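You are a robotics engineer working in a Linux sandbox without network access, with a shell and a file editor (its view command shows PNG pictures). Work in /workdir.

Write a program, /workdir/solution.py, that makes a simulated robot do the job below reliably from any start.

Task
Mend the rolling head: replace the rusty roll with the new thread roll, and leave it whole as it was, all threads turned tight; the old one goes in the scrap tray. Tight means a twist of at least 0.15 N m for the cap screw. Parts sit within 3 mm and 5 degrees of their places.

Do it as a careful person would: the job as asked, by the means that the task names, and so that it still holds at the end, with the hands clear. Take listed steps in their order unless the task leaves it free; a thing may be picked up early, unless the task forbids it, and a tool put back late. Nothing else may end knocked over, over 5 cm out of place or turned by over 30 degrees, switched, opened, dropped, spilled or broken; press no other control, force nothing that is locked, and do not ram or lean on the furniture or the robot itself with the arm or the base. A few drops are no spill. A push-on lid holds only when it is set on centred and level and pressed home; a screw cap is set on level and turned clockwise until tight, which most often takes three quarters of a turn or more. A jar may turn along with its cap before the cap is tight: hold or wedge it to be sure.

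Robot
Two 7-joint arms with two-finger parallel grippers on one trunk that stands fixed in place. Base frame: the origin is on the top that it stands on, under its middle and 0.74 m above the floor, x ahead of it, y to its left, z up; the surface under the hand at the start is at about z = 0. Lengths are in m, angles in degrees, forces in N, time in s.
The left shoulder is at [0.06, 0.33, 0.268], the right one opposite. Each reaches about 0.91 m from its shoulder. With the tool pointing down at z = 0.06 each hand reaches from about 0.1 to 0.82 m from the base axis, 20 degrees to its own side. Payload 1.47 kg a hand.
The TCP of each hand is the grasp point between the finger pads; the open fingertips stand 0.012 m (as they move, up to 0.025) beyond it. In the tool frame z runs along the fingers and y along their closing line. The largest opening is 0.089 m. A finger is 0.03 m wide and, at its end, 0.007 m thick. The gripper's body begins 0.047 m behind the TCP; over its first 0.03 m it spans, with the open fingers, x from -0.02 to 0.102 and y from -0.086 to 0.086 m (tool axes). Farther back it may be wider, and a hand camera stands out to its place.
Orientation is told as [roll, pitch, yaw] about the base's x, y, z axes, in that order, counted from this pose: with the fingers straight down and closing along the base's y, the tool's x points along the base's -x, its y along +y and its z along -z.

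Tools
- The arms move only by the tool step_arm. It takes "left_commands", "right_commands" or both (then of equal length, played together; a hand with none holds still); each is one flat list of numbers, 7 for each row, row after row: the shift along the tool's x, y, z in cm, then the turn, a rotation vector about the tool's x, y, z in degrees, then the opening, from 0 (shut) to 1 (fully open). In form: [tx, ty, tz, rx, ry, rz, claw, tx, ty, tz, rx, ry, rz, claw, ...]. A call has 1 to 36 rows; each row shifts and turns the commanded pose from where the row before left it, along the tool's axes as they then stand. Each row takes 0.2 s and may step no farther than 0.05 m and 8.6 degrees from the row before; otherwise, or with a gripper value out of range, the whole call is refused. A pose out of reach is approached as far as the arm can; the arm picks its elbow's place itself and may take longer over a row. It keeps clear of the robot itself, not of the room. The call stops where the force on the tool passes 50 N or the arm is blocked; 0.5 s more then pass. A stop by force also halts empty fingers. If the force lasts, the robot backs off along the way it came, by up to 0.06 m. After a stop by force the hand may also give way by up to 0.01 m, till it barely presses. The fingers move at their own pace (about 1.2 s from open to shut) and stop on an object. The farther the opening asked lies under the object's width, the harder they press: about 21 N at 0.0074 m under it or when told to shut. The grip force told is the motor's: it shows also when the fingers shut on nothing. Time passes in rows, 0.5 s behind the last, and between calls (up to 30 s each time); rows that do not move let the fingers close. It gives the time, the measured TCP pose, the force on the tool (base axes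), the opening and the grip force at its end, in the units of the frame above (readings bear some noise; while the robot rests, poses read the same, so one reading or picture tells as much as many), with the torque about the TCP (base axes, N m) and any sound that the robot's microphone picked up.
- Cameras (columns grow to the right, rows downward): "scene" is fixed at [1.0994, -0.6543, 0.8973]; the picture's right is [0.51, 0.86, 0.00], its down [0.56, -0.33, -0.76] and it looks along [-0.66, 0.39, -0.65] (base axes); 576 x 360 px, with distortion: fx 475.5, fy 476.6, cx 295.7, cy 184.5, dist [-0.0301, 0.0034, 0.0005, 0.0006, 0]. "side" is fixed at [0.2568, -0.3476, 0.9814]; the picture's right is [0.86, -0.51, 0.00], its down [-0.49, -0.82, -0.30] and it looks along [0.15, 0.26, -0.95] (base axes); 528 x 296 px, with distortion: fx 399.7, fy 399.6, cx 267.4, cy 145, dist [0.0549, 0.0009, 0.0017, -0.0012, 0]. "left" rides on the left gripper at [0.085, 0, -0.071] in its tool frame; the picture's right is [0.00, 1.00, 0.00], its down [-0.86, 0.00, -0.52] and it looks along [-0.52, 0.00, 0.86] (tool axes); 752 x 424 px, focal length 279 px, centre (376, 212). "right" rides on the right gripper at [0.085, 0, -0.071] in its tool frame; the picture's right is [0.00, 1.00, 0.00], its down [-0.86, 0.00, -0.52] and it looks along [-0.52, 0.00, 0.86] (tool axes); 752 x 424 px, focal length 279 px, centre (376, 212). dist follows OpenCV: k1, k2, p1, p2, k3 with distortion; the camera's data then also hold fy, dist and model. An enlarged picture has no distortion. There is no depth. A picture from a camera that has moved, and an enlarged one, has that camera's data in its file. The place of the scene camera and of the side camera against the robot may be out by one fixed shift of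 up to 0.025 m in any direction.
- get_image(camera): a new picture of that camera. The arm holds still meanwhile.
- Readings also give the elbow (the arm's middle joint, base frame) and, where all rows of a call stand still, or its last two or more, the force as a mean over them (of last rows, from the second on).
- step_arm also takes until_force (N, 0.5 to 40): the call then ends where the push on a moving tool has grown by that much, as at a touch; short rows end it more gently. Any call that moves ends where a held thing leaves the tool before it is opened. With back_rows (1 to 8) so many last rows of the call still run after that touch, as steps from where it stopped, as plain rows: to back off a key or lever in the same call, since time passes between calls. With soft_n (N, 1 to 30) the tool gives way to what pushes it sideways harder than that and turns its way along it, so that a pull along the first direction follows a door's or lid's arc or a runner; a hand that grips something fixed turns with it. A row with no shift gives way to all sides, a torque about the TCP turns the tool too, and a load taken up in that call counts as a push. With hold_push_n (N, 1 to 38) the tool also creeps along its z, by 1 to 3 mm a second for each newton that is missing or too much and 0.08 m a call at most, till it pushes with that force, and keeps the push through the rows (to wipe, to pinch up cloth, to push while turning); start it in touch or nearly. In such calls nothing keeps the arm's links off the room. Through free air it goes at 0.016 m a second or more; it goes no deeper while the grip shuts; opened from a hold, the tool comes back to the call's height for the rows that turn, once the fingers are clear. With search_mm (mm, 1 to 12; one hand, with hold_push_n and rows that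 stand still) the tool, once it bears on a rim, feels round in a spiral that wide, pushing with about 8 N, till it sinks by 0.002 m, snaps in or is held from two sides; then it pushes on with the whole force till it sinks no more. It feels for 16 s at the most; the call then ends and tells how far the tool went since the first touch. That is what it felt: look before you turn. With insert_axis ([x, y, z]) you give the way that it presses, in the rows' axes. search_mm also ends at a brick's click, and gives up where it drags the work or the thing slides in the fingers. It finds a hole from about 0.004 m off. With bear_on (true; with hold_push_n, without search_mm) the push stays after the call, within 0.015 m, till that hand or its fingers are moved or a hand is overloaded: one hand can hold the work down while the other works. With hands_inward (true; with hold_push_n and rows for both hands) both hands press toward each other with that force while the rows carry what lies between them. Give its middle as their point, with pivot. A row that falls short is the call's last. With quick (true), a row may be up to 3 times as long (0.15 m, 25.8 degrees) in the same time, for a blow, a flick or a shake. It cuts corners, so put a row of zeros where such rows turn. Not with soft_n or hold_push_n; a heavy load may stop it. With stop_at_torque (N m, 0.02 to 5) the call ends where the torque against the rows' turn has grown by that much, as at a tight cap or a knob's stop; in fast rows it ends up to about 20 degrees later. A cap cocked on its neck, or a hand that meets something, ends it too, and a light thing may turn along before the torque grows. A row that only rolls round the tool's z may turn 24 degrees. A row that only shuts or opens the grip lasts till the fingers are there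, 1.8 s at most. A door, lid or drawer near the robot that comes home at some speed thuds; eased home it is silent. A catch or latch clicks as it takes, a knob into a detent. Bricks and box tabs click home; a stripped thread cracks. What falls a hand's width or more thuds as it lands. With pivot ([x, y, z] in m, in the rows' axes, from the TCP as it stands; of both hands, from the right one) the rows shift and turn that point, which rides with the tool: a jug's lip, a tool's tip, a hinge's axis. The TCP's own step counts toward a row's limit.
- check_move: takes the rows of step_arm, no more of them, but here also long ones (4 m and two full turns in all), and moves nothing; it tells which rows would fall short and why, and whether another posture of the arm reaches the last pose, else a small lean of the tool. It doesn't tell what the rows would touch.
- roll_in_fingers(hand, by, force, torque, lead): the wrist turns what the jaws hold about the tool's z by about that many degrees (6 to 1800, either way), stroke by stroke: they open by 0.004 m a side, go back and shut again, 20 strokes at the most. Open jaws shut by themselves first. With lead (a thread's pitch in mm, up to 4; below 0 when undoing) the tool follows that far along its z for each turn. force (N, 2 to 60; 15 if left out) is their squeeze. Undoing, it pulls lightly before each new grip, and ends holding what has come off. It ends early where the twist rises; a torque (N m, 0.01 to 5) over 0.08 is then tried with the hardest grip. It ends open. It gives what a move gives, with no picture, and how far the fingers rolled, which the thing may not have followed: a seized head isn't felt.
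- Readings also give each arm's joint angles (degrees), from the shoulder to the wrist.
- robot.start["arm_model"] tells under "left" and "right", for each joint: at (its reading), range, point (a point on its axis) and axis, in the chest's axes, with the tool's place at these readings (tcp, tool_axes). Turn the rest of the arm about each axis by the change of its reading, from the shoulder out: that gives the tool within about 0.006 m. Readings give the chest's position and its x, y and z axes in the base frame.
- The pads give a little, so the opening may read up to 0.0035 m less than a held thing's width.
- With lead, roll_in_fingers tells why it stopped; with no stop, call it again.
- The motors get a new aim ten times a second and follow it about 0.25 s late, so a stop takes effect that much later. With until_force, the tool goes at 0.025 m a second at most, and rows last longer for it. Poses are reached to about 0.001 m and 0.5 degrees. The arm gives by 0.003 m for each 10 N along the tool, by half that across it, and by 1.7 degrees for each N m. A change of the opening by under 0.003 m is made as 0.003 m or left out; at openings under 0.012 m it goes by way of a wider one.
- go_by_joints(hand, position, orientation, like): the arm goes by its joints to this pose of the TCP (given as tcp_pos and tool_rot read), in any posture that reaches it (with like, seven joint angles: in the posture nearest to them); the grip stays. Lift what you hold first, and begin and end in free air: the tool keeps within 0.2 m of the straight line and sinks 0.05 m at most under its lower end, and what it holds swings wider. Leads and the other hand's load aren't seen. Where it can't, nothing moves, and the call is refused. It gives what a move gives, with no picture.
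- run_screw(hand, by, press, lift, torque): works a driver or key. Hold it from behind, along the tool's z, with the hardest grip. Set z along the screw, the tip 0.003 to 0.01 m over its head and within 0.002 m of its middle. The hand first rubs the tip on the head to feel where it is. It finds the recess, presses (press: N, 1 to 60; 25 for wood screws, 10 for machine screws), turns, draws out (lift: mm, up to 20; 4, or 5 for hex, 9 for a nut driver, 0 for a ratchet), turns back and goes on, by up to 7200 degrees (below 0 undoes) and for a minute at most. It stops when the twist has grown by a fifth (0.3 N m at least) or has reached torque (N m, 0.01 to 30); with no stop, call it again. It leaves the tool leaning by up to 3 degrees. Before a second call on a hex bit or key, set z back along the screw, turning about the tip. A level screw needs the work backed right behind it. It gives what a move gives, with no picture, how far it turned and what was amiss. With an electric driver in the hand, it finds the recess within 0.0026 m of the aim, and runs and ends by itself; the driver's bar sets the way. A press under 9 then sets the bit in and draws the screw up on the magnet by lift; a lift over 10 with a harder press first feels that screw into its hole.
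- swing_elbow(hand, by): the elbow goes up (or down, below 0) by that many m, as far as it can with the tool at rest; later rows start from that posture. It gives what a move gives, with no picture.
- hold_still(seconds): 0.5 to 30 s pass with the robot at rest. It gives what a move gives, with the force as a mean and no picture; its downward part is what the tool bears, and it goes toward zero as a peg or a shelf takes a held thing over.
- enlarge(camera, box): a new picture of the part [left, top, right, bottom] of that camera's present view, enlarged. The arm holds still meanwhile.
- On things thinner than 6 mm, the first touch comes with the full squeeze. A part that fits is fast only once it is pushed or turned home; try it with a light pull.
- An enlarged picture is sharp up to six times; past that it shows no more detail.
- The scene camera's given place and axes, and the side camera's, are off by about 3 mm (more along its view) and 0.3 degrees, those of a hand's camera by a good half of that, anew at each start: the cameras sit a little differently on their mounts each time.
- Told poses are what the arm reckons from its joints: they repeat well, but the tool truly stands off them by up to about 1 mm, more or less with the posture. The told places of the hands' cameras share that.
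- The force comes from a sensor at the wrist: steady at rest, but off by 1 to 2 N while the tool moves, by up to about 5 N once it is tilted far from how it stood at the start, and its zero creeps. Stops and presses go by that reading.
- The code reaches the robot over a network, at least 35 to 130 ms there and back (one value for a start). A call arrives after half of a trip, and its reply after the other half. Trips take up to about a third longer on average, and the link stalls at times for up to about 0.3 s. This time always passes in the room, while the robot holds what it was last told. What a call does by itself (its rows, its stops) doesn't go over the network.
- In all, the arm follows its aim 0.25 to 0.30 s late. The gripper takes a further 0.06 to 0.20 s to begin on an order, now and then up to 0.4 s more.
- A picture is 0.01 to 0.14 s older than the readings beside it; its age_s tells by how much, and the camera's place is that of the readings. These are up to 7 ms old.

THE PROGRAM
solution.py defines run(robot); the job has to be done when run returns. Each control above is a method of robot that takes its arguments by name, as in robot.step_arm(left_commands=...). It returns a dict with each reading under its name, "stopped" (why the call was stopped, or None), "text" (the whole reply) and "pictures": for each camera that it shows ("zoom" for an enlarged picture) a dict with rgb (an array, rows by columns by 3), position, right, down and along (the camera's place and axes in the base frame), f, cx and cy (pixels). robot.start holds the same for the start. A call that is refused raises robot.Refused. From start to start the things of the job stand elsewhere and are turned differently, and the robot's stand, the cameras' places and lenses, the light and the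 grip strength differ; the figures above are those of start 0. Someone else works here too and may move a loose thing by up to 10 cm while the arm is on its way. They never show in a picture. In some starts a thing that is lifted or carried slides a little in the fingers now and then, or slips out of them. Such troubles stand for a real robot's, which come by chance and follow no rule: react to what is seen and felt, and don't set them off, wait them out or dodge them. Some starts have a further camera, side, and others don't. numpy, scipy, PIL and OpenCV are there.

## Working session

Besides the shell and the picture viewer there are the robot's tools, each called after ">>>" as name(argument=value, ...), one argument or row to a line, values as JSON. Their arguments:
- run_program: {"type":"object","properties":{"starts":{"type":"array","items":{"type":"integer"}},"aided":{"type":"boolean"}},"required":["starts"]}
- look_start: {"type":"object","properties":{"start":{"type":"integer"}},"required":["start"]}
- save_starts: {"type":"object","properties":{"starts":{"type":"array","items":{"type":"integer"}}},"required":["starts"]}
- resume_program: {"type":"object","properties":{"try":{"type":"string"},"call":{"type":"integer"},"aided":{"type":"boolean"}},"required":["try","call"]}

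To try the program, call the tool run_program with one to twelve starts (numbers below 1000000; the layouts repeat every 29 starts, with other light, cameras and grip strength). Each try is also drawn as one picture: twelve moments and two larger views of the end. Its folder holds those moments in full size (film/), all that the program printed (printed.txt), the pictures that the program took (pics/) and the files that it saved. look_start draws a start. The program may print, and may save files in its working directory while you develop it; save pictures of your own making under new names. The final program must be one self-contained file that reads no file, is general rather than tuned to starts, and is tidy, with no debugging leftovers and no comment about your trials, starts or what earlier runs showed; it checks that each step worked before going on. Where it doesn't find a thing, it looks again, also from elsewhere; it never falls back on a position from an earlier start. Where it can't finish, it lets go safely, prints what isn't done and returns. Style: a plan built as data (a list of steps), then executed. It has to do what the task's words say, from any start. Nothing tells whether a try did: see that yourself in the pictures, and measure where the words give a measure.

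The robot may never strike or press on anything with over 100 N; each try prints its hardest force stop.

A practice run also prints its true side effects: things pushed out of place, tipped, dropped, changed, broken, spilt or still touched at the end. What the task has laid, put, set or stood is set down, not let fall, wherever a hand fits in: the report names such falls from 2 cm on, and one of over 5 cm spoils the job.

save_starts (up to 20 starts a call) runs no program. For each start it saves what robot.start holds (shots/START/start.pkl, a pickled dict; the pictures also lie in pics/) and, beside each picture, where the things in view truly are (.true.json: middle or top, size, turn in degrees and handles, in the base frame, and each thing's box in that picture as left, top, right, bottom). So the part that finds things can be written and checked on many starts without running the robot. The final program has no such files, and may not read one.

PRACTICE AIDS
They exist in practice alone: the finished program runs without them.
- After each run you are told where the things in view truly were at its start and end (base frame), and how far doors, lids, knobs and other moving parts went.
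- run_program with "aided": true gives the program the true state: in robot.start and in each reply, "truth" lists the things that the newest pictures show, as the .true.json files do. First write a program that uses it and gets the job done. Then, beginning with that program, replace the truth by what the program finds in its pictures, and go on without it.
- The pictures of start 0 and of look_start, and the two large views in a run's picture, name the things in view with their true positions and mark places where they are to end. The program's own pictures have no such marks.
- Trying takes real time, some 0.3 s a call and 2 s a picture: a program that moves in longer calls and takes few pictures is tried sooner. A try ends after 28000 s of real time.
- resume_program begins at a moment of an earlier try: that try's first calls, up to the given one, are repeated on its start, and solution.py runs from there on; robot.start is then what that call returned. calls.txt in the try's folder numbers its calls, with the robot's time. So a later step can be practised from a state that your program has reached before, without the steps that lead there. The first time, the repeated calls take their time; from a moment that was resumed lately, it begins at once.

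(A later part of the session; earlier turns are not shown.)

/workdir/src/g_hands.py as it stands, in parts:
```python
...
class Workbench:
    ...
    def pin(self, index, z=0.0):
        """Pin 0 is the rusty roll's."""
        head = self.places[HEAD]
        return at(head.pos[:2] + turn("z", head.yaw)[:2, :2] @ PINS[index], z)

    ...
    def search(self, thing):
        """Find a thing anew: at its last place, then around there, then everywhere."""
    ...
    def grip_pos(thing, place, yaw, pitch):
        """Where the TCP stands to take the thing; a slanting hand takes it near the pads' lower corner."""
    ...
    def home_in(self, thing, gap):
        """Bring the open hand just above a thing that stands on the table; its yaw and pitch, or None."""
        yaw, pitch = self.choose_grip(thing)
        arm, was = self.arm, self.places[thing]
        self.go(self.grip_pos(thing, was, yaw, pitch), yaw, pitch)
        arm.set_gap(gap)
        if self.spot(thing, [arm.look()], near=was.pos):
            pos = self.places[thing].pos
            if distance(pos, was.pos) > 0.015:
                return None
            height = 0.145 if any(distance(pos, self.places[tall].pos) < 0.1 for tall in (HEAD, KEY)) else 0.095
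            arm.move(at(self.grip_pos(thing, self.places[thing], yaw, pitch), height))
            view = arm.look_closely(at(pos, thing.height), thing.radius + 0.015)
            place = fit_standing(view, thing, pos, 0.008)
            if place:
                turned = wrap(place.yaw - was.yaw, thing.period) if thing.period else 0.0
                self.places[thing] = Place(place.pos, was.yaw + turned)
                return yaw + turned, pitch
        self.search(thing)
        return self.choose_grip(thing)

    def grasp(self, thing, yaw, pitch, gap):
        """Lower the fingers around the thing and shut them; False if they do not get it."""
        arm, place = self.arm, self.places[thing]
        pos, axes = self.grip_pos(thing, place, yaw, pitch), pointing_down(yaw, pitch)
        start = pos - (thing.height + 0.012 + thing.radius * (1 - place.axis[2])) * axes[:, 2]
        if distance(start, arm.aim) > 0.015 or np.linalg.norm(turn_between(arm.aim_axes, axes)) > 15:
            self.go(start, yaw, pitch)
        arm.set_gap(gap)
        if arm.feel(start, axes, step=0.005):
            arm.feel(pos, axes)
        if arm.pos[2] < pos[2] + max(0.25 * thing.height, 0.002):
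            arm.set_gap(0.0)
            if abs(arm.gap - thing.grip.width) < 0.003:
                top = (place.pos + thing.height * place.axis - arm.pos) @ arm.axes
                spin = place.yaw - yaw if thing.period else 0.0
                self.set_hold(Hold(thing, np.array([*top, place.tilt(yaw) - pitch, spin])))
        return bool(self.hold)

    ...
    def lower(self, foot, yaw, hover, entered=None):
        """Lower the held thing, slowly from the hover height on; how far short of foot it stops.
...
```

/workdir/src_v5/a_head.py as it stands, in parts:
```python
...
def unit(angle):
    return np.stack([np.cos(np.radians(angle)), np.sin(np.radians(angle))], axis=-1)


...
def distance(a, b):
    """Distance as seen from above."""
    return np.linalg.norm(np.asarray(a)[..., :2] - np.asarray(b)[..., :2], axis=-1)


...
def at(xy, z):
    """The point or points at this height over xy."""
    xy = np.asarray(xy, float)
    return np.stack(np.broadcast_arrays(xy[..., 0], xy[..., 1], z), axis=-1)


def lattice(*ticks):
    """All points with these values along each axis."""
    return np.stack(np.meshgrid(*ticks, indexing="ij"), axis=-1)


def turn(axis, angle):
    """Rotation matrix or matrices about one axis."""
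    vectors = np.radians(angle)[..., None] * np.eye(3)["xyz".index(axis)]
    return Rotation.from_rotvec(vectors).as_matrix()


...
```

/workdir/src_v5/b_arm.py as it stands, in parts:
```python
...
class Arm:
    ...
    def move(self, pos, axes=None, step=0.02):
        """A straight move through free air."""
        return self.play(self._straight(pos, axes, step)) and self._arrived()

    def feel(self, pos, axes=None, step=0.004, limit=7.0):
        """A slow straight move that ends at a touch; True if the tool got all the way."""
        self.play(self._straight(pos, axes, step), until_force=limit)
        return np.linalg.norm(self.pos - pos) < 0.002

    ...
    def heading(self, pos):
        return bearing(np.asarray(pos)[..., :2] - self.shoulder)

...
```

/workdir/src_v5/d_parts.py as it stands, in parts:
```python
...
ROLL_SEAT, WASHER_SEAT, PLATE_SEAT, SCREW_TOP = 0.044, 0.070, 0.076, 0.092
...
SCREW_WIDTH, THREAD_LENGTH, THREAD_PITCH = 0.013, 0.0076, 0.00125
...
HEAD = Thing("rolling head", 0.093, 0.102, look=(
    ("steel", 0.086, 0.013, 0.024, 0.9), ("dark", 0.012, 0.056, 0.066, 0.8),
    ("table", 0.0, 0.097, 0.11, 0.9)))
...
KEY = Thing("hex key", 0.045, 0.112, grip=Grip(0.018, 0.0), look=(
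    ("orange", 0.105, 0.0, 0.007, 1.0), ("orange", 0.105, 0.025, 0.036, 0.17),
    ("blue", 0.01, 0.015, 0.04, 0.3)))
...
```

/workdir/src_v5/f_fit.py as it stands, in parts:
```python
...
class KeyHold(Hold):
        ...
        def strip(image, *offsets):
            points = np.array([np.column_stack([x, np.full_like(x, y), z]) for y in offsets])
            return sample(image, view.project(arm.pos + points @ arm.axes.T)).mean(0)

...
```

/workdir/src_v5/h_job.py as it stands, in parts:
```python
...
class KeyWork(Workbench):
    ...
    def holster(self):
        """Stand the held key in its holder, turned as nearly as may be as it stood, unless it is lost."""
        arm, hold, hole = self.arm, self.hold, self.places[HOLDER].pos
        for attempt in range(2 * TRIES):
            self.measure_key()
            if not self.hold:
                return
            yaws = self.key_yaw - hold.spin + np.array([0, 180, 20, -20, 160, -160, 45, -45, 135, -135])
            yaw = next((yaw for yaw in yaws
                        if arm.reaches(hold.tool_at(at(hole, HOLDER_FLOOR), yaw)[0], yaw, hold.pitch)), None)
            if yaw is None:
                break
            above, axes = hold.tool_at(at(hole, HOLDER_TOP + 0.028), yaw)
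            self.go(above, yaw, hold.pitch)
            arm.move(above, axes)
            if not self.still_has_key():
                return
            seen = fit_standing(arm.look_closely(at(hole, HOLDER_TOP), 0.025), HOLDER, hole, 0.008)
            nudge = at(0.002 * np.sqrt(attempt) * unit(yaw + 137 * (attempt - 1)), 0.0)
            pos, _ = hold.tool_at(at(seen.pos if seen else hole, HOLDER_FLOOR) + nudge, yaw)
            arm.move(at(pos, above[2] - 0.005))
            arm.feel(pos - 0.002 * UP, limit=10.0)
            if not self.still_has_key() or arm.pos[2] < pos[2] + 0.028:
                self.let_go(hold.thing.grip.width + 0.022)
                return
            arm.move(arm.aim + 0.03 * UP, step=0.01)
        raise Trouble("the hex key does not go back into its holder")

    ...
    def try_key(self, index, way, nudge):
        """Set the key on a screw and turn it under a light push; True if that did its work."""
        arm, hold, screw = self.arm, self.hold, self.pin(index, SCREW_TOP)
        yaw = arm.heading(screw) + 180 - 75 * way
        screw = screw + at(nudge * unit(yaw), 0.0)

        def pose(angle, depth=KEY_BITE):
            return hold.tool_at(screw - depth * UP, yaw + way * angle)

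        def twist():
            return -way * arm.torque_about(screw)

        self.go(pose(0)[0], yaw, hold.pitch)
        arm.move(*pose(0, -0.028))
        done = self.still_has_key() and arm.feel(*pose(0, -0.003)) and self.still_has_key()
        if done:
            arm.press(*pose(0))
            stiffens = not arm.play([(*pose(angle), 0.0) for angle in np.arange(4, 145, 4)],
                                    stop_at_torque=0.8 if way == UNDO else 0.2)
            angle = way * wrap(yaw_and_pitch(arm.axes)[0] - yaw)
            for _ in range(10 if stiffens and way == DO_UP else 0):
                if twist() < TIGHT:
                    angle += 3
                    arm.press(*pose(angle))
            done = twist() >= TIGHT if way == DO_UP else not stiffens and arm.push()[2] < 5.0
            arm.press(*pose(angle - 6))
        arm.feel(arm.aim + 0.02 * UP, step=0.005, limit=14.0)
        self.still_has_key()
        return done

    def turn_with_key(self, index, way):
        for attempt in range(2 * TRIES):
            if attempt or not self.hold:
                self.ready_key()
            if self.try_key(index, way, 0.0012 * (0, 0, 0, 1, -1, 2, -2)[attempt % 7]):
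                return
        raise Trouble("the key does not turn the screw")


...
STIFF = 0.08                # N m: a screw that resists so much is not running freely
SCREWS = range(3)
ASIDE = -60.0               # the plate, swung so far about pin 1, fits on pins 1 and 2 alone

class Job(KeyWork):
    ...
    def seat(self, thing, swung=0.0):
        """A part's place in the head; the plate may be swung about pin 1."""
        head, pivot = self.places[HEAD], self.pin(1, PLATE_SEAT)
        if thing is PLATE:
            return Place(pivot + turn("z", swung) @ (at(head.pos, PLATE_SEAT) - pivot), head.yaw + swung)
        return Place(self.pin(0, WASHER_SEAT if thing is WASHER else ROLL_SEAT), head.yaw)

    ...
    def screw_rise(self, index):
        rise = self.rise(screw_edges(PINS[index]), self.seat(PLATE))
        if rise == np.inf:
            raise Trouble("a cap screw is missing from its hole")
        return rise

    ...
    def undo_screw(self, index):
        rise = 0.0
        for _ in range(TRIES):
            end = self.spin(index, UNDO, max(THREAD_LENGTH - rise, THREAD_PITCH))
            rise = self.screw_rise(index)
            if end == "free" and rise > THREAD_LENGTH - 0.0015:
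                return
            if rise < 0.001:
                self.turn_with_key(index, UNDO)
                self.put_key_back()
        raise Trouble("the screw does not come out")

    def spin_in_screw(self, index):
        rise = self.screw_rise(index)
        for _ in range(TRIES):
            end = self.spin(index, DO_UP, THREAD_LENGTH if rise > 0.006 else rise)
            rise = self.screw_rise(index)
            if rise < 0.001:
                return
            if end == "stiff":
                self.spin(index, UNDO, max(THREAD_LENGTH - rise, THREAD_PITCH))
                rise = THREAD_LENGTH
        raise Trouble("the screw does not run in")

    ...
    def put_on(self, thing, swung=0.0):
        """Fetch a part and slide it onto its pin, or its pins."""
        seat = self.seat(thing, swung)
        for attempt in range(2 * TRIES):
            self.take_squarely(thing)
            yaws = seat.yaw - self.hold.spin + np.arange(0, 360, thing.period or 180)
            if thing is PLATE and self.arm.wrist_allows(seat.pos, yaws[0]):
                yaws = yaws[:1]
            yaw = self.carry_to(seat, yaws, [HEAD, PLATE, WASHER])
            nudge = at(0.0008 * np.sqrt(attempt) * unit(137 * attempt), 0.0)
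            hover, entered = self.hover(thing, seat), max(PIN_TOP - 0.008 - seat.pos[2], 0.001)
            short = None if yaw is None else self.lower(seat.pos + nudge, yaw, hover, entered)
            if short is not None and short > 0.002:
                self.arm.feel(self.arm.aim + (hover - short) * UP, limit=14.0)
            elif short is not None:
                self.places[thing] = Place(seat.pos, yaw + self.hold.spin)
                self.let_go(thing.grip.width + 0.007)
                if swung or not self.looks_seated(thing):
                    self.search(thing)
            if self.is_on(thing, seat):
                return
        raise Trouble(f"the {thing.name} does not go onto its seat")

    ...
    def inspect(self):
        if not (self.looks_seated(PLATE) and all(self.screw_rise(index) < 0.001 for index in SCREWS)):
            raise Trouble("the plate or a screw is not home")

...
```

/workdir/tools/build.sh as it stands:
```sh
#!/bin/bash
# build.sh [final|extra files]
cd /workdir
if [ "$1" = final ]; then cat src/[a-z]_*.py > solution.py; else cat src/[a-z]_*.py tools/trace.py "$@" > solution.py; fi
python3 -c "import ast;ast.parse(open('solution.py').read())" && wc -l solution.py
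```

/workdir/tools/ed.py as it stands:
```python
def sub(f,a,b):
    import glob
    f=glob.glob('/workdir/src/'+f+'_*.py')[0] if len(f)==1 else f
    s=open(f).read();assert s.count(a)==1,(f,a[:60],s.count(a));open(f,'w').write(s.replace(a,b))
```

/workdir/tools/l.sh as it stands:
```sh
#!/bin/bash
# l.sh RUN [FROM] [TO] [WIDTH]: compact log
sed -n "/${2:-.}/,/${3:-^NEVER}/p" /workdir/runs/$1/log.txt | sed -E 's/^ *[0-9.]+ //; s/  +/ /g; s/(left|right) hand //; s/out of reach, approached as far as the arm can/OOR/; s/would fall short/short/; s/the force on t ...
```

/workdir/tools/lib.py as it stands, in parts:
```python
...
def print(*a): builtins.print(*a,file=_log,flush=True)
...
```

```bash
cd /workdir; tools/l.sh 069_start1029 . NEVER 150 | head -n 50; ls runs/069_start1029; python3 -c "
import cv2
im=cv2.imread('runs/069_start1029/holder.png'); cv2.imwrite('view/t.png', im)"
```

```text
#361 == put the washer on
#362 choose_grip washer -> (110.4,0) 
#366 sighting (_),washer -> [414.7 -198.7] pic9
#368 fit_standing washer,[414.7 -198.7 0.0],0.008 -> P([414.4 -198.5 -0.0],0.0) q0.86 pic10 
#370 ! step_arm stopped in row 19 (right hand): touch
#370 feel [414.4 -198.5 44.1] miss [1.3 0.8 21.0] dF [-0.2 0.2 0.8] gap 44.4 elb 0.00
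#370 grasp washer,110.4,0,0.044 -> False 
#381 sighting (_,_,_,_),washer -> [413.3 -198.7] pic14
#381 leads (_,_,_,_),washer -> ([414.0 -190.0 5.0],[414.0 -220.0 5.0],[338.0 -102.0 15.0]) 
#388 fit_lying (_,_,_),washer,[413.3 -198.7 3.0] -> P([414.3 -198.5 0.0],-95.8) q0.95 pic17 
#393 choose_grip washer -> (200.4,0) 
#398 sighting (_),washer -> [414.7 -197.3] pic18
#400 fit_standing washer,[414.7 -197.3 0.0],0.008 -> P([414.4 -198.4 -0.0],0.0) q0.90 pic19 
#402 ! step_arm stopped in row 19 (right hand): touch
#402 feel [414.4 -198.4 44.1] miss [0.9 1.2 20.4] dF [-0.1 -0.2 0.2] gap 44.1 elb 0.00
#402 grasp washer,200.4,0,0.044 -> False 
#413 sighting (_,_,_,_),washer -> [414.0 -198.0] pic23
#413 leads (_,_,_,_),washer -> ([414.0 -190.0 5.0],[414.0 -220.0 5.0],[338.0 -96.0 5.0]) 
#420 fit_lying (_,_,_),washer,[414.0 -198.0 3.0] -> P([414.4 -198.4 0.0],-140.3) q0.96 pic26 
#425 choose_grip washer -> (140.4,0) 
#430 sighting (_),washer -> [414.0 -199.0] pic27
#432 fit_standing washer,[414.0 -199.0 0.0],0.008 -> P([414.4 -198.4 -0.0],0.0) q0.81 pic28 
#434 feel [414.4 -198.4 44.1] miss [1.8 -0.0 2.2] dF [ 0.6 -0.8 3.8] gap 44.4 elb -0.00
#434 grasp washer,140.4,0,0.044 -> False 
#445 sighting (_,_,_,_),washer -> [414.0 -198.0] pic32
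#445 leads (_,_,_,_),washer -> ([414.0 -190.0 5.0],[414.0 -220.0 5.0],[336.0 -98.0 5.0]) 
#452 fit_lying (_,_,_),washer,[414.0 -198.0 3.0] -> P([414.4 -198.6 0.0],-100.8) q0.95 pic35 
#452 > drag washer
#456 feel [414.4 -198.6 44.6] miss [-0.2 -0.1 0.3] dF [0. 0. 0.4] gap 0.0 elb 0.00
#457 ! step_arm stopped in row 6 (right hand): touch
#457 feel [414.4 -198.6 21.6] miss [0.3 0.5 8.9] dF [-0.1 0.1 0.7] gap 0.0 elb 0.00
#458 press [414.7 -198.1 28.8] miss [-0.1 -0.3 1.7] dF [0.4 1.4 2.7] dM [ 0.02 -0.01 0. ]
#459 feel [362.8 -228.1 28.8] miss [0.3 0.1 1.7] dF [1.1 1.8 5.2] gap 0.0 elb -0.00
#470 sighting (_,_,_,_),washer -> [364.7 -227.3] pic39
#470 leads (_,_,_,_),washer -> ([364.0 -226.0 5.0],[716.0 -546.0 85.0],[694.0 -522.0 105.0],[684.0 -578.0 85.0]) 
#477 fit_lying (_,_,_),washer,[364.7 -227.3 3.0] -> P([363.9 -228.1 0.0],176.8) q0.96 pic42 
#478 choose_grip washer -> (93.54,0) 
#481 sighting (_),washer -> [364.7 -228.7] pic43
#483 fit_standing washer,[364.7 -228.7 0.0],0.008 -> P([363.6 -227.7 -0.0],-0.0) q0.91 pic44 
#485 feel [363.6 -227.7 44.1] miss [-0.1 0.4 -0.2] dF [0.1 0. 0.1] gap 44.4 elb 0.01
#486 feel [363.6 -227.7 26.1] miss [-0.0 0.6 0.1] dF [-0.1 0. 0.6] gap 44.4 elb 0.00
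#487 grasp washer,93.54,0,0.044 -> True 
#488 feel [363.6 -227.7 41.1] miss [-0.1 0.6 -0.4] dF [ 0.1 -0.2 -0.3] gap 29.6 elb 0.01
#488 lift P([363.6 -227.7 -0.0],-69.4),93.54 -> True 
#489 measure -> True washer [0.1 0.2 20.7 0.3 0.0] q0.97 pic45
#493 measure -> True washer [0.3 0.1 20.6 0.5 0.0] q0.90 pic46
#495 feel [296.0 -127.5 114.6] miss [-0.5 -0.3 0.1] dF [0. 0. 0.] gap 29.6 elb 0.01
#496 measure -> True washer [0.2 0.2 20.6 0.5 0.0] q0.89 pic47
#497 feel [295.9 -127.4 100.6] miss [-0.2 -0.5 -0.3] dF [ 0.9 0.5 -0.3] gap 29.6 elb 0.01
#498 feel [296.0 -127.3 95.1] miss [0.1 -0.5 1.4] dF [-0.7 -0.6 2.8] gap 29.6 elb 0.01
calls.txt
film
film.png
holder.png
log.txt
pics
printed.txt
solution.py
state_361.txt
state_503.txt
```

View /workdir/view/t.png

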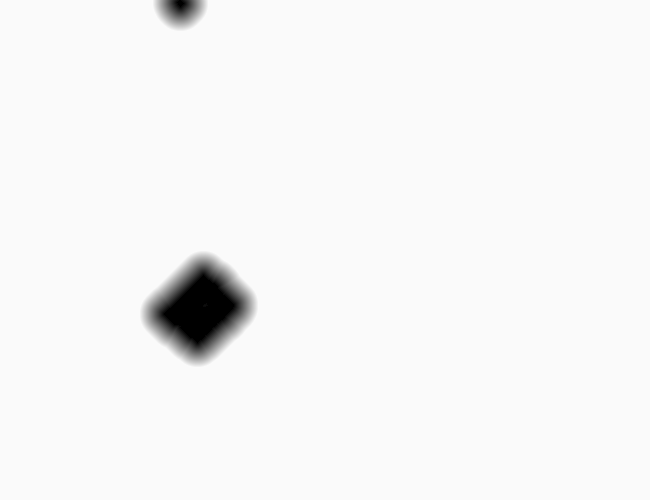

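```bash
cd /workdir; python3 - <<'E'
exec(open('tools/ed.py').read())
sub('g', '''        if arm.feel(start, axes, step=0.005):
            arm.feel(pos, axes)
        if arm.pos[2] < pos[2] + max(0.25 * thing.height, 0.002):
''', '''        arm.feel(start, axes, step=0.005)
        if arm.feel(pos, axes) or arm.pos[2] < pos[2] + 0.25 * thing.height:
''')
sub('g', '''            height = 0.145 if any(distance(pos, self.places[tall].pos) < 0.1 for tall in (HEAD, KEY)) else 0.095
            arm.move(at(self.grip_pos(thing, self.places[thing], yaw, pitch), height))
''', '''            hemmed_in = any(distance(pos, self.places[tall].pos) < 0.1 for tall in (HEAD, KEY))
            arm.move(at(self.grip_pos(thing, self.places[thing], yaw, pitch), 0.145 if hemmed_in else 0.095))
''')
E
awk 'length>110{print FILENAME": "FNR": "length}' src/*.py
for s in 1028 1034 1035 1032; do echo "--- $s"; tools/l.sh 068_start$s . NEVER 130 | grep -E "==|!|spin ->|fit_rise|search|try_key|False|None" | grep -v check_move | awk '/==/{h=$0; next} /fit_rise -> (0.00[678]|-?0.000|-?[0-9.]+e-0)/{next} /spin -> free|lower|touch/{next} {if(h){print h; h=""}; print}' | head -n 32; done
```

```text
--- 1028
#155 == lay the washer aside
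#164 ! detour [220.7 59.1 167.0] [113.4 86.3 167.0]
#210 == put the new roll on
#216 fit_standing new_roll,[285.8 214.7 0.0],0.008 -> None q0.09 pic34 
#260 == put the washer on
#261 ! detour [241.9 38.0 155.4] [114.0 86.0 155.4]
#289 fit_rise -> -0.001022 q0.62 pic51
#311 == spin cap screw 1 in
#345 spin -> turning 
#347 == spin cap screw 2 in
#376 spin -> stiff 
#378 == spin cap screw 3 in
#407 spin -> stiff 
#409 fit_rise -> 0.001043 q1.00 pic60
#431 comes_free -> False 
#434 comes_free -> False 
#473 spin -> turning 
#475 == tighten cap screw 1
#491 > try_key 0,-1,0
#496 ! step_arm stopped in row 4 (left hand): the torque grew by the amount asked
#499 try_key -> True 
#499 == tighten cap screw 2
#499 > try_key 1,-1,0
#505 ! step_arm stopped in row 6 (left hand): the torque grew by the amount asked
#509 try_key -> True 
#509 == tighten cap screw 3
#509 > try_key 2,-1,0
#515 ! step_arm stopped in row 16 (left hand): the torque grew by the amount asked
#518 try_key -> True 
--- 1034
#136 == rest the front plate on the other two pins
#144 ! detour [346.1 78.3 170.0] [340.2 84.1 170.0]
#149 ! detour [340.4 84.0 170.3] [340.2 84.1 170.0]
#162 == lay the washer aside
#170 measure -> False washer [-0.5 -0.1 20.7 0.0 0.0] q0.33 pic23
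#173 ! step_arm stopped in row 1 (left hand): the held thing left the tool
#182 try_to_set_down -> False 
#311 == spin cap screw 1 in
#340 spin -> stiff 
#342 == spin cap screw 2 in
#371 spin -> stiff 
#373 == spin cap screw 3 in
#402 spin -> stiff 
#404 == tighten cap screw 1
#405 ! detour [307.1 91.5 180.0] [193.8 -59.3 180.0]
#422 > try_key 0,-1,0
#428 ! step_arm stopped in row 15 (left hand): the torque grew by the amount asked
#432 try_key -> True 
#432 == tighten cap screw 2
#432 > try_key 1,-1,0
#438 ! step_arm stopped in row 13 (left hand): the torque grew by the amount asked
#442 try_key -> True 
#442 == tighten cap screw 3
#442 > try_key 2,-1,0
#448 ! step_arm stopped in row 16 (left hand): the torque grew by the amount asked
#452 try_key -> True 
#468 == inspect the head
#469 ! detour [216.1 -32.9 175.8] [318.2 105.9 155.4]
--- 1035
#97 == undo cap screw 3
#127 fit_rise -> 0.005994 q0.91 pic15
#143 fit_rise -> 0.00572 q0.82 pic16
#184 == lay the washer aside
#194 ! step_arm stopped in row 2 (left hand): the held thing left the tool
#203 try_to_set_down -> False 
#291 == put the washer on
#317 fit_rise -> -0.00152 q0.60 pic50
#338 == spin cap screw 1 in
#372 spin -> turning 
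#374 == spin cap screw 2 in
#408 spin -> turning 
#410 == spin cap screw 3 in
#439 spin -> stiff 
#441 == tighten cap screw 1
#458 > try_key 0,-1,0
#464 ! step_arm stopped in row 8 (left hand): the torque grew by the amount asked
#468 try_key -> True 
#468 == tighten cap screw 2
#468 > try_key 1,-1,0
#474 ! step_arm stopped in row 5 (left hand): the torque grew by the amount asked
#478 try_key -> True 
#478 == tighten cap screw 3
#478 > try_key 2,-1,0
#484 ! step_arm stopped in row 16 (left hand): the torque grew by the amount asked
#488 try_key -> True 
#504 == inspect the head
#511 fit_rise -> -0.001025 q1.00 pic68
#513 fit_rise -> -0.001117 q0.94 pic69
--- 1032
#232 == put the washer on
#258 fit_rise -> -0.001196 q0.61 pic44
#279 == spin cap screw 1 in
#313 spin -> turning 
#315 == spin cap screw 2 in
#349 spin -> turning 
#351 == spin cap screw 3 in
#385 spin -> turning 
#387 fit_rise -> -0.001033 q1.00 pic53
#387 == tighten cap screw 1
#404 > try_key 0,-1,0
#412 try_key -> False 
#416 > try_key 0,-1,0
#423 try_key -> False 
#427 > try_key 0,-1,0
#434 try_key -> False 
#438 > try_key 0,-1,0.0012
#444 ! step_arm stopped in row 6 (left hand): the torque grew by the amount asked
#448 try_key -> True 
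#448 == tighten cap screw 2
#448 > try_key 1,-1,0
#454 ! step_arm stopped in row 6 (left hand): the torque grew by the amount asked
#458 try_key -> True 
#458 == tighten cap screw 3
#458 > try_key 2,-1,0
#464 ! step_arm stopped in row 9 (left hand): the torque grew by the amount asked
#467 try_key -> True 
#483 == inspect the head
#490 fit_rise -> -0.001376 q1.00 pic65
#492 fit_rise -> -0.001265 q0.94 pic66
```

```bash
cd /workdir; tools/l.sh 068_start1032 "tighten cap screw 1" "tighten cap screw 2" 150 | head -n 60; grep -h "fit_head" runs/068_start1035/log.txt runs/068_start1032/log.txt; sed -n '/^def fit_rise/,/^def /p;/^def fit_head/,/^def /p' src/f_fit.py
```

```text
#387 == tighten cap screw 1
#387 > take_key 
#391 fit_oblong hex_key,[191.2 -59.6 180.0] -> P([194.9 -60.5 0.0],45.6) 
#395 fit_oblong hex_key,[194.9 -60.5 0.0] -> P([195.1 -59.0 0.0],-135.2) 
#397 feel [195.1 -59.0 99.0] miss [0.2 0.0 -0.3] dF [-0.1 0. 0. ] gap 40.0 elb 0.00
#399 feel [195.1 -59.0 149.0] miss [-0.3 0.2 -0.1] dF [ 0.1 0. -0.7] gap 17.6 elb -0.01
#404 measure -> True hex key [0.8 0.0 -3.9 -0.1 0.0] q1.00 pic56
#404 > try_key 0,-1,0
#408 feel [295.4 127.9 190.1] miss [0.6 0.4 -0.4] dF [-0.1 -0.1 -0.1] gap 17.6 elb -0.05
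#409 press [295.4 127.9 182.9] miss [0.9 -0.4 4.0] dF [-1.1 1.6 8.5] dM [0.16 0.06 0.01]
#411 press [296.2 129.2 182.9] miss [2.6 0.2 4.0] dF [ 0.6 -0.1 6.8] dM [-0.01 -0.05 -0.01]
#412 feel [296.2 129.2 202.9] miss [1.2 1.1 -0.0] dF [0.1 0.1 0. ] gap 17.6 elb 0.02
#412 try_key -> False 
#416 measure -> True hex key [0.9 0.0 -3.9 -0.2 0.0] q1.00 pic57
#416 > try_key 0,-1,0
#419 feel [295.3 127.9 190.1] miss [0.0 0.4 -0.6] dF [ 0.1 0. -0.2] gap 17.6 elb -0.06
#420 press [295.3 127.9 182.9] miss [0.6 -0.2 3.8] dF [-1.2 1.5 8.3] dM [0.19 0.09 0.01]
#422 press [296.2 129.3 182.9] miss [1.7 0.0 4.0] dF [-0.1 0.2 6.7] dM [ 0.01 0.03 -0.01]
#423 feel [296.2 129.3 202.9] miss [0.5 1.6 -0.6] dF [-0.1 -0.1 -0.5] gap 17.6 elb 0.01
#423 try_key -> False 
#427 measure -> True hex key [0.7 0.0 -4.0 -0.2 0.0] q1.00 pic58
#427 > try_key 0,-1,0
#430 feel [295.5 128.0 190.0] miss [-0.1 0.6 -0.4] dF [ 0.1 0. -0.1] gap 17.6 elb -0.07
#431 press [295.5 128.0 182.8] miss [0.9 0.2 4.1] dF [-2.6 1.5 8.9] dM [0.17 0.17 0.02]
#433 press [296.2 129.1 182.8] miss [0.9 -1.5 3.9] dF [ 0.4 -0.6 6.4] dM [-0.03 -0.06 0. ]
#434 feel [296.2 129.1 202.8] miss [-0.5 -0.1 -0.4] dF [ 0.1 -0.2 0. ] gap 17.6 elb 0.00
#434 try_key -> False 
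#438 measure -> True hex key [0.7 0.0 -3.9 -0.1 0.0] q1.00 pic59
#438 > try_key 0,-1,0.0012
#442 feel [294.5 127.3 190.1] miss [0.0 -0.1 -1.4] dF [ 0. -0.1 -0.1] gap 17.6 elb -0.05
#443 press [294.5 127.3 182.9] miss [0.6 -0.1 2.5] dF [0.4 1.7 6.1] dM [ 0.17 -0.03 0. ]
#444 ! step_arm stopped in row 6 (left hand): the torque grew by the amount asked
#445 press [294.3 127.5 182.9] miss [0.1 0.4 -0.4] dF [ 0.7 -0.5 -1.9] dM [-0.01 0. 0.18]
#446 press [294.3 127.6 182.9] miss [0.3 0.5 -0.4] dF [-0.8 -0.2 -1.5] dM [ 0.01 -0.05 0.46]
#447 press [294.4 127.5 182.9] miss [0.5 0.0 0.7] dF [ 0. 0. -0.1] dM [ 0.03 0.01 -0.01]
#448 feel [294.4 127.5 202.9] miss [0.1 0.0 0.2] dF [ 0.1 -0.1 -0.2] gap 17.6 elb -0.05
#448 try_key -> True 
#448 == tighten cap screw 2
  76.3 #37  fit_head  -> (P([317.3 106.3 0.0],14.9),[0.5 2.3 -2.0]) 
  76.8 #39  fit_head  -> (P([317.9 106.4 0.0],14.8),[-1.9 -1.0 1.9]) 
def fit_head(views, tool_axes, pos):
    """The head's place and the camera's shift, from views of the plate at several wrist turns."""
    heights = around(0.0, 0.003, 0.003)
    singles = [fit_standing(view, PLATE, at(pos, PLATE_SEAT), 0.012, heights) for view in views]
    seen = [(view, axes, place) for view, axes, place in zip(views, tool_axes, singles) if place]
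    if len(seen) < 3:
        return None
    x, y, *shift = np.linalg.lstsq(np.vstack([np.hstack([np.eye(3, 2), -axes]) for _, axes, _ in seen]),
                                   np.concatenate([place.pos - PLATE_SEAT * UP for _, _, place in seen]),
                                   rcond=None)[0]
    sights = [(view, lambda p, axes=axes: (at(p, PLATE_SEAT) - axes @ p[3:], turn("z", p[2])))
              for view, axes, _ in seen]
    found = [x, y, seen[0][2].yaw, *shift]
    for _ in range(3):
        found, share = refine(sights, PLATE_EDGES, found, np.array([0.003, 0.003, 3, 0.003, 0.003, 0.003]))
    return (Place(at(found, 0.0), found[2]), found[3:]) if share > GOOD_FIT else None


def rustiest_side(views, head):
def fit_rise(view, edges, seat):
    """How far a part stands above this seat, or None if it is not seen there."""
    (x, y, z), yaw = seat.pos, seat.yaw
    found, share = match(view, edges, upright, [
        around(x, 0, 1e-4), around(y, 0, 1e-4), (z - 0.002, z + 0.012, 0.0005), around(yaw, 0, 0.1)])
    return found[2] - z if share > GOOD_FIT else None


def fit_oblong(view, thing, pos):
```

```bash
cd /workdir; python3 - <<'E'
import glob,re
rows=[]
for f in sorted(glob.glob('runs/0[3-6]*/log.txt')):
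    step=None; u=[]; ins=[]; sh=None; sp=[]
    for l in open(f):
        if '==' in l: step=l.split('==')[1].strip()
        m=re.search(r'fit_head -> .*\[(.*)\]\)',l)
        if m: sh=m.group(1)
        m=re.search(r'fit_rise -> (\S+) q(\S+)',l)
        if m and m.group(1)!='None':
            v=float(m.group(1))*1e3
            if step.startswith('undo'): u.append(v)
            elif step.startswith('inspect'): ins.append(v)
    if u and ins: rows.append((min(u),f.split('/')[1],sh,[round(x,1) for x in u],[round(x,1) for x in ins]))
rows.sort()
print(len(rows))
for r in rows[:10]+rows[-5:]: print(*r[1:])
E
```

```text
0
```

```bash
cd /workdir; python3 - <<'E'
import glob,re
rows=[]
for f in sorted(glob.glob('runs/0[3-6]*/log.txt')):
    step=''; u=[]; ins=[]; sh=None; sp=[]
    for l in open(f):
        if ' == ' in l: step=l.split('==')[1].strip()
        m=re.search(r'fit_head +-> .*\[(.*)\]\)',l)
        if m: sh=m.group(1)
        m=re.search(r'fit_rise +-> (\S+) q(\S+)',l)
        if m and m.group(1)!='None':
            v=float(m.group(1))*1e3
            if step.startswith('undo'): u.append(v)
            elif step.startswith('inspect'): ins.append(v)
    if u and ins: rows.append((min(u),f.split('/')[1],sh,[round(x,1) for x in u],[round(x,1) for x in ins]))
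rows.sort()
print(len(rows))
for r in rows[:14]+rows[-5:]: print(*r[1:])
import numpy as np
I=np.array([r[4][-3:] for r in rows if len(r[4])>=4]); print(I.min(), I.max(), I.mean(), I.std(), np.sort(I.max(1))[-8:])
E
tools/l.sh 068_start1035 "undo cap screw 3" "lift the front" 120; tools/l.sh 068_start1028 "spin cap screw 3" "tighten" 120 | head -30
```

```text
32
068_start1035 0.5 2.3 -2.0 [6.1, 6.7, 6.0, 5.7, 6.3] [-0.1, -0.8, -1.0, -1.1]
068_start1032 -1.9 -1.0 1.9 [7.3, 6.2, 7.5] [-0.3, -0.5, -1.4, -1.3]
042_start235 1.3 0.3 0.4 [7.1, 6.2, 7.1] [-0.2, -0.9, -0.6, -0.4]
037_start91 2.3 -1.8 0.5 [7.1, 6.4, 7.3] [-0.4, -0.2, -0.2, -0.4]
042_start231 2.3 0.5 0.7 [6.5, 7.1, 6.9] [-0.1, 0.1, 0.1, -0.2]
042_start243 1.3 0.4 0.5 [7.1, 6.6, 6.8] [0.1, -0.0, -0.5, -0.2]
037_start205 0.8 1.1 2.3 [7.8, 6.7, 7.9] [-0.1, -0.0, -0.7, -0.2]
068_start1033 -3.4 0.7 2.0 [7.3, 6.7, 7.9] [-0.0, -0.3, -0.3, -0.2]
068_start1025 -0.2 -0.1 0.0 [7.5, 6.8, 7.5] [-0.3, -0.2, -0.3, -0.5]
037_start224 -0.9 -0.7 0.0 [7.8, 6.8, 8.4] [-0.3, -0.1, 0.1, -0.5]
068_start1030 -0.6 1.1 3.0 [8.0, 7.3, 6.8] [0.2, 0.4, -0.1, -0.1]
042_start245 1.8 -0.8 -1.9 [7.8, 7.2, 6.9] [0.1, 0.4, 0.1, -0.1]
068_start1034 0.8 0.3 -2.2 [6.9, 7.9, 7.5] [0.0, -0.1, -0.2, -0.1]
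037_start203 1.9 1.8 0.9 [7.8, 6.9, 7.2] [0.1, 0.1, -0.4, -0.3]
046_start1001 1.7 0.8 -4.5 [7.2, 7.9, 7.9] [0.3, -0.2, -0.6, -0.4]
042_start230 -2.3 0.8 3.6 [7.4, 7.4, 7.3] [-0.3, -0.2, -0.3, 0.0]
068_start1026 0.1 -0.8 0.5 [8.1, 8.4, 7.3] [-0.2, -0.1, -0.2, 0.0]
037_start207 0.5 0.9 -0.1 [7.5, 7.5, 7.6] [-0.3, 0.2, 0.5, 0.4]
057_start1015 -2.8 -0.3 2.0 [7.8, 7.6, 7.8] [0.2, 0.3, -0.1, -0.1]
-1.4 0.5 -0.18333333333333335 0.34268141991586815 [0.3 0.3 0.3 0.3 0.4 0.4 0.4 0.5]
#97 == undo cap screw 3
#97 > spin 2,1,0.0076
#101 feel [356.5 116.7 111.5] miss [-0.4 -0.2 0.6] dF [0. 0.2 0. ] gap 17.6 elb -0.02
#120 press [349.7 124.0 114.3] miss [0.1 0.0 -0.8] dF [ 0.4 0.1 -0.3] dM [-0.01 0.04 0.01]
#121 press [349.7 124.0 112.3] miss [0.1 0.1 -0.0] dF [ 0.2 0.1 -0.4] dM [0.01 0.02 0.01]
#121 comes_free -> True 
#122 press [349.7 124.0 111.9] miss [0.3 0.0 0.3] dF [-0.2 0.6 2.3] dM [-0.02 0.02 0.01]
#125 spin -> free 
#127 fit_rise -> 0.005994 q0.91 pic15
#127 > spin 2,1,0.001606
#131 feel [356.5 116.7 111.5] miss [-0.1 -0.1 0.8] dF [-0.1 -0.3 0.1] gap 17.6 elb -0.02
#136 press [349.4 123.6 114.3] miss [-0.0 0.2 0.3] dF [-0.3 -0.3 -0.1] dM [ 0.05 -0.05 0. ]
#137 press [349.4 123.6 112.3] miss [0.2 -0.1 0.3] dF [-0.3 0.1 -0.2] dM [ 0. -0.06 0. ]
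#137 comes_free -> True 
#138 press [349.4 123.6 111.9] miss [0.1 -0.1 0.8] dF [-0.3 0.1 -0.1] dM [-0.02 -0.05 0. ]
#141 spin -> free 
#143 fit_rise -> 0.00572 q0.82 pic16
#143 > spin 2,1,0.00188
#147 feel [356.5 116.7 111.5] miss [0.3 -0.2 0.6] dF [ 0. -0.2 0.1] gap 17.6 elb -0.02
#153 press [349.6 123.6 114.0] miss [0.0 0.1 0.2] dF [ 0. 0. -0.3] dM [0.01 0.01 0. ]
#154 press [349.6 123.6 112.0] miss [0.4 0.2 0.2] dF [-0.4 0.5 -0.2] dM [0.02 0.03 0.01]
#154 comes_free -> True 
#155 press [349.6 123.6 111.6] miss [0.4 0.1 0.6] dF [-0.3 0.8 -0.3] dM [0. 0.05 0. ]
#158 spin -> free 
#160 fit_rise -> 0.006343 q0.88 pic17
#160 == lift the front plate off
#378 == spin cap screw 3 in
#380 fit_rise -> 0.007396 q0.82 pic59
#380 > spin 2,-1,0.0076
#384 feel [287.1 46.3 111.5] miss [-0.2 0.1 -0.2] dF [0. 0.1 0.2] gap 18.1 elb -0.04
#404 press [284.8 36.1 111.9] miss [0.4 -0.2 0.5] dF [ 0.4 -0.2 4.3] dM [ 0.03 -0.01 0.11]
#407 spin -> stiff 
#409 fit_rise -> 0.001043 q1.00 pic60
#409 > spin 2,1,0.006557
#413 feel [287.1 46.3 111.5] miss [-0.2 -0.1 -0.0] dF [ 0.1 0. -0.2] gap 16.8 elb -0.03
#430 press [279.9 53.2 114.0] miss [0.1 0.1 -1.1] dF [ 0.9 -0.9 -3. ] dM [0.03 0.02 0.03]
#431 press [279.9 53.2 112.0] miss [0.1 0.1 0.9] dF [-0.9 1.2 2.3] dM [0.04 0.05 0. ]
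#431 comes_free -> False 
#433 press [279.9 53.2 113.8] miss [0.0 -0.2 -1.9] dF [ 1.9 -2.1 -5.3] dM [-0.01 -0.02 0.03]
#434 press [279.9 53.2 111.8] miss [0.0 -0.2 0.1] dF [ 0.1 0. -0.1] dM [0.01 0.02 0.01]
#434 comes_free -> False 
#436 press [279.5 53.4 114.2] miss [0.2 -0.1 0.4] dF [ 0.4 -0.3 -0.3] dM [-0.03 0.04 -0.01]
#437 press [279.5 53.4 112.2] miss [0.3 -0.3 -0.0] dF [ 0. -0.1 0.3] dM [ 0. 0.01 -0.01]
#437 comes_free -> True 
#438 press [279.5 53.4 111.8] miss [0.3 -0.2 0.4] dF [-0.1 0. 0.3] dM [-0.01 0. 0. ]
#441 spin -> free 
#441 > spin 2,-1,0.0076
#445 feel [287.1 46.3 111.5] miss [-0.1 -0.5 0.1] dF [0. 0. 0.1] gap 17.6 elb -0.03
#470 press [284.3 37.0 110.9] miss [0.0 -0.1 -0.9] dF [ 0.7 -3.3 0.2] dM [-0.09 -0.01 0. ]
#473 spin -> turning 
#475 fit_rise -> 0.0003146 q1.00 pic61
#475 == tighten cap screw 1
```

```bash
cd /workdir; python3 - <<'E'
import glob,re,collections
H=collections.Counter(); bad=[]
for f in sorted(glob.glob('runs/0[2-6]*/log.txt')):
    step='';n=0
    for l in list(open(f))+[' == end']:
        if ' == ' in l:
            if step.startswith('tighten') and n:
                H[n]+=1
                if n>2: bad.append((f.split('/')[1],step[-1],n))
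            step=l.split('==')[1].strip(); n=0
        if '> try_key' in l: n+=1
print(sorted(H.items())); print(bad)
E
```

```text
[(1, 159), (2, 7), (4, 1)]
[('068_start1032', '1', 4)]
```

```bash
cd /workdir; python3 - <<'E'
exec(open('tools/ed.py').read())
sub('a', '''def lattice(*ticks):''', '''def spiral(step, count):
    """A level offset for each further try: none at first, then all round and ever wider."""
    return at(step * np.sqrt(count) * unit(137.0 * count), 0.0)


def lattice(*ticks):''')
sub('h', '''            nudge = at(0.002 * np.sqrt(attempt) * unit(yaw + 137 * (attempt - 1)), 0.0)
''', '''            nudge = turn("z", yaw - 137.0) @ spiral(0.002, attempt)
''')
sub('h', '''        arm, hold, screw = self.arm, self.hold, self.pin(index, SCREW_TOP)
        yaw = arm.heading(screw) + 180 - 75 * way
        screw = screw + at(nudge * unit(yaw), 0.0)
''', '''        arm, hold, screw = self.arm, self.hold, self.pin(index, SCREW_TOP) + nudge
        yaw = arm.heading(screw) + 180 - 75 * way
''')
sub('h', '''0.0012 * (0, 0, 0, 1, -1, 2, -2)[attempt % 7]):''', '''spiral(0.0008, max(attempt - 1, 0))):''')
sub('h', '''            nudge = at(0.0008 * np.sqrt(attempt) * unit(137 * attempt), 0.0)
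''', '')
sub('h', '''            short = None if yaw is None else self.lower(seat.pos + nudge, yaw, hover, entered)
''', '''            foot = seat.pos + spiral(0.0008, attempt)
            short = None if yaw is None else self.lower(foot, yaw, hover, entered)
''')
sub('h', '''SCREWS = range(3)
''', '''HOME, OUT = 0.0015, 0.0052  # a screw that looks lower is down; one that looks higher may be free
SCREWS = range(3)
''')
sub('h', '''            if end == "free" and rise > THREAD_LENGTH - 0.0015:
                return
            if rise < 0.001:''', '''            if end == "free" and rise > OUT:
                return
            if rise < HOME:''')
sub('h', '''THREAD_LENGTH if rise > 0.006 else rise)
            rise = self.screw_rise(index)
            if rise < 0.001:''', '''THREAD_LENGTH if rise > OUT else rise)
            rise = self.screw_rise(index)
            if rise < HOME:''')
sub('h', '''all(self.screw_rise(index) < 0.001 for''', '''all(self.screw_rise(index) < HOME for''')
E
awk 'length>110{print FILENAME": "FNR": "length}' src/*.py; tools/build.sh
```

```text
2119 solution.py
```

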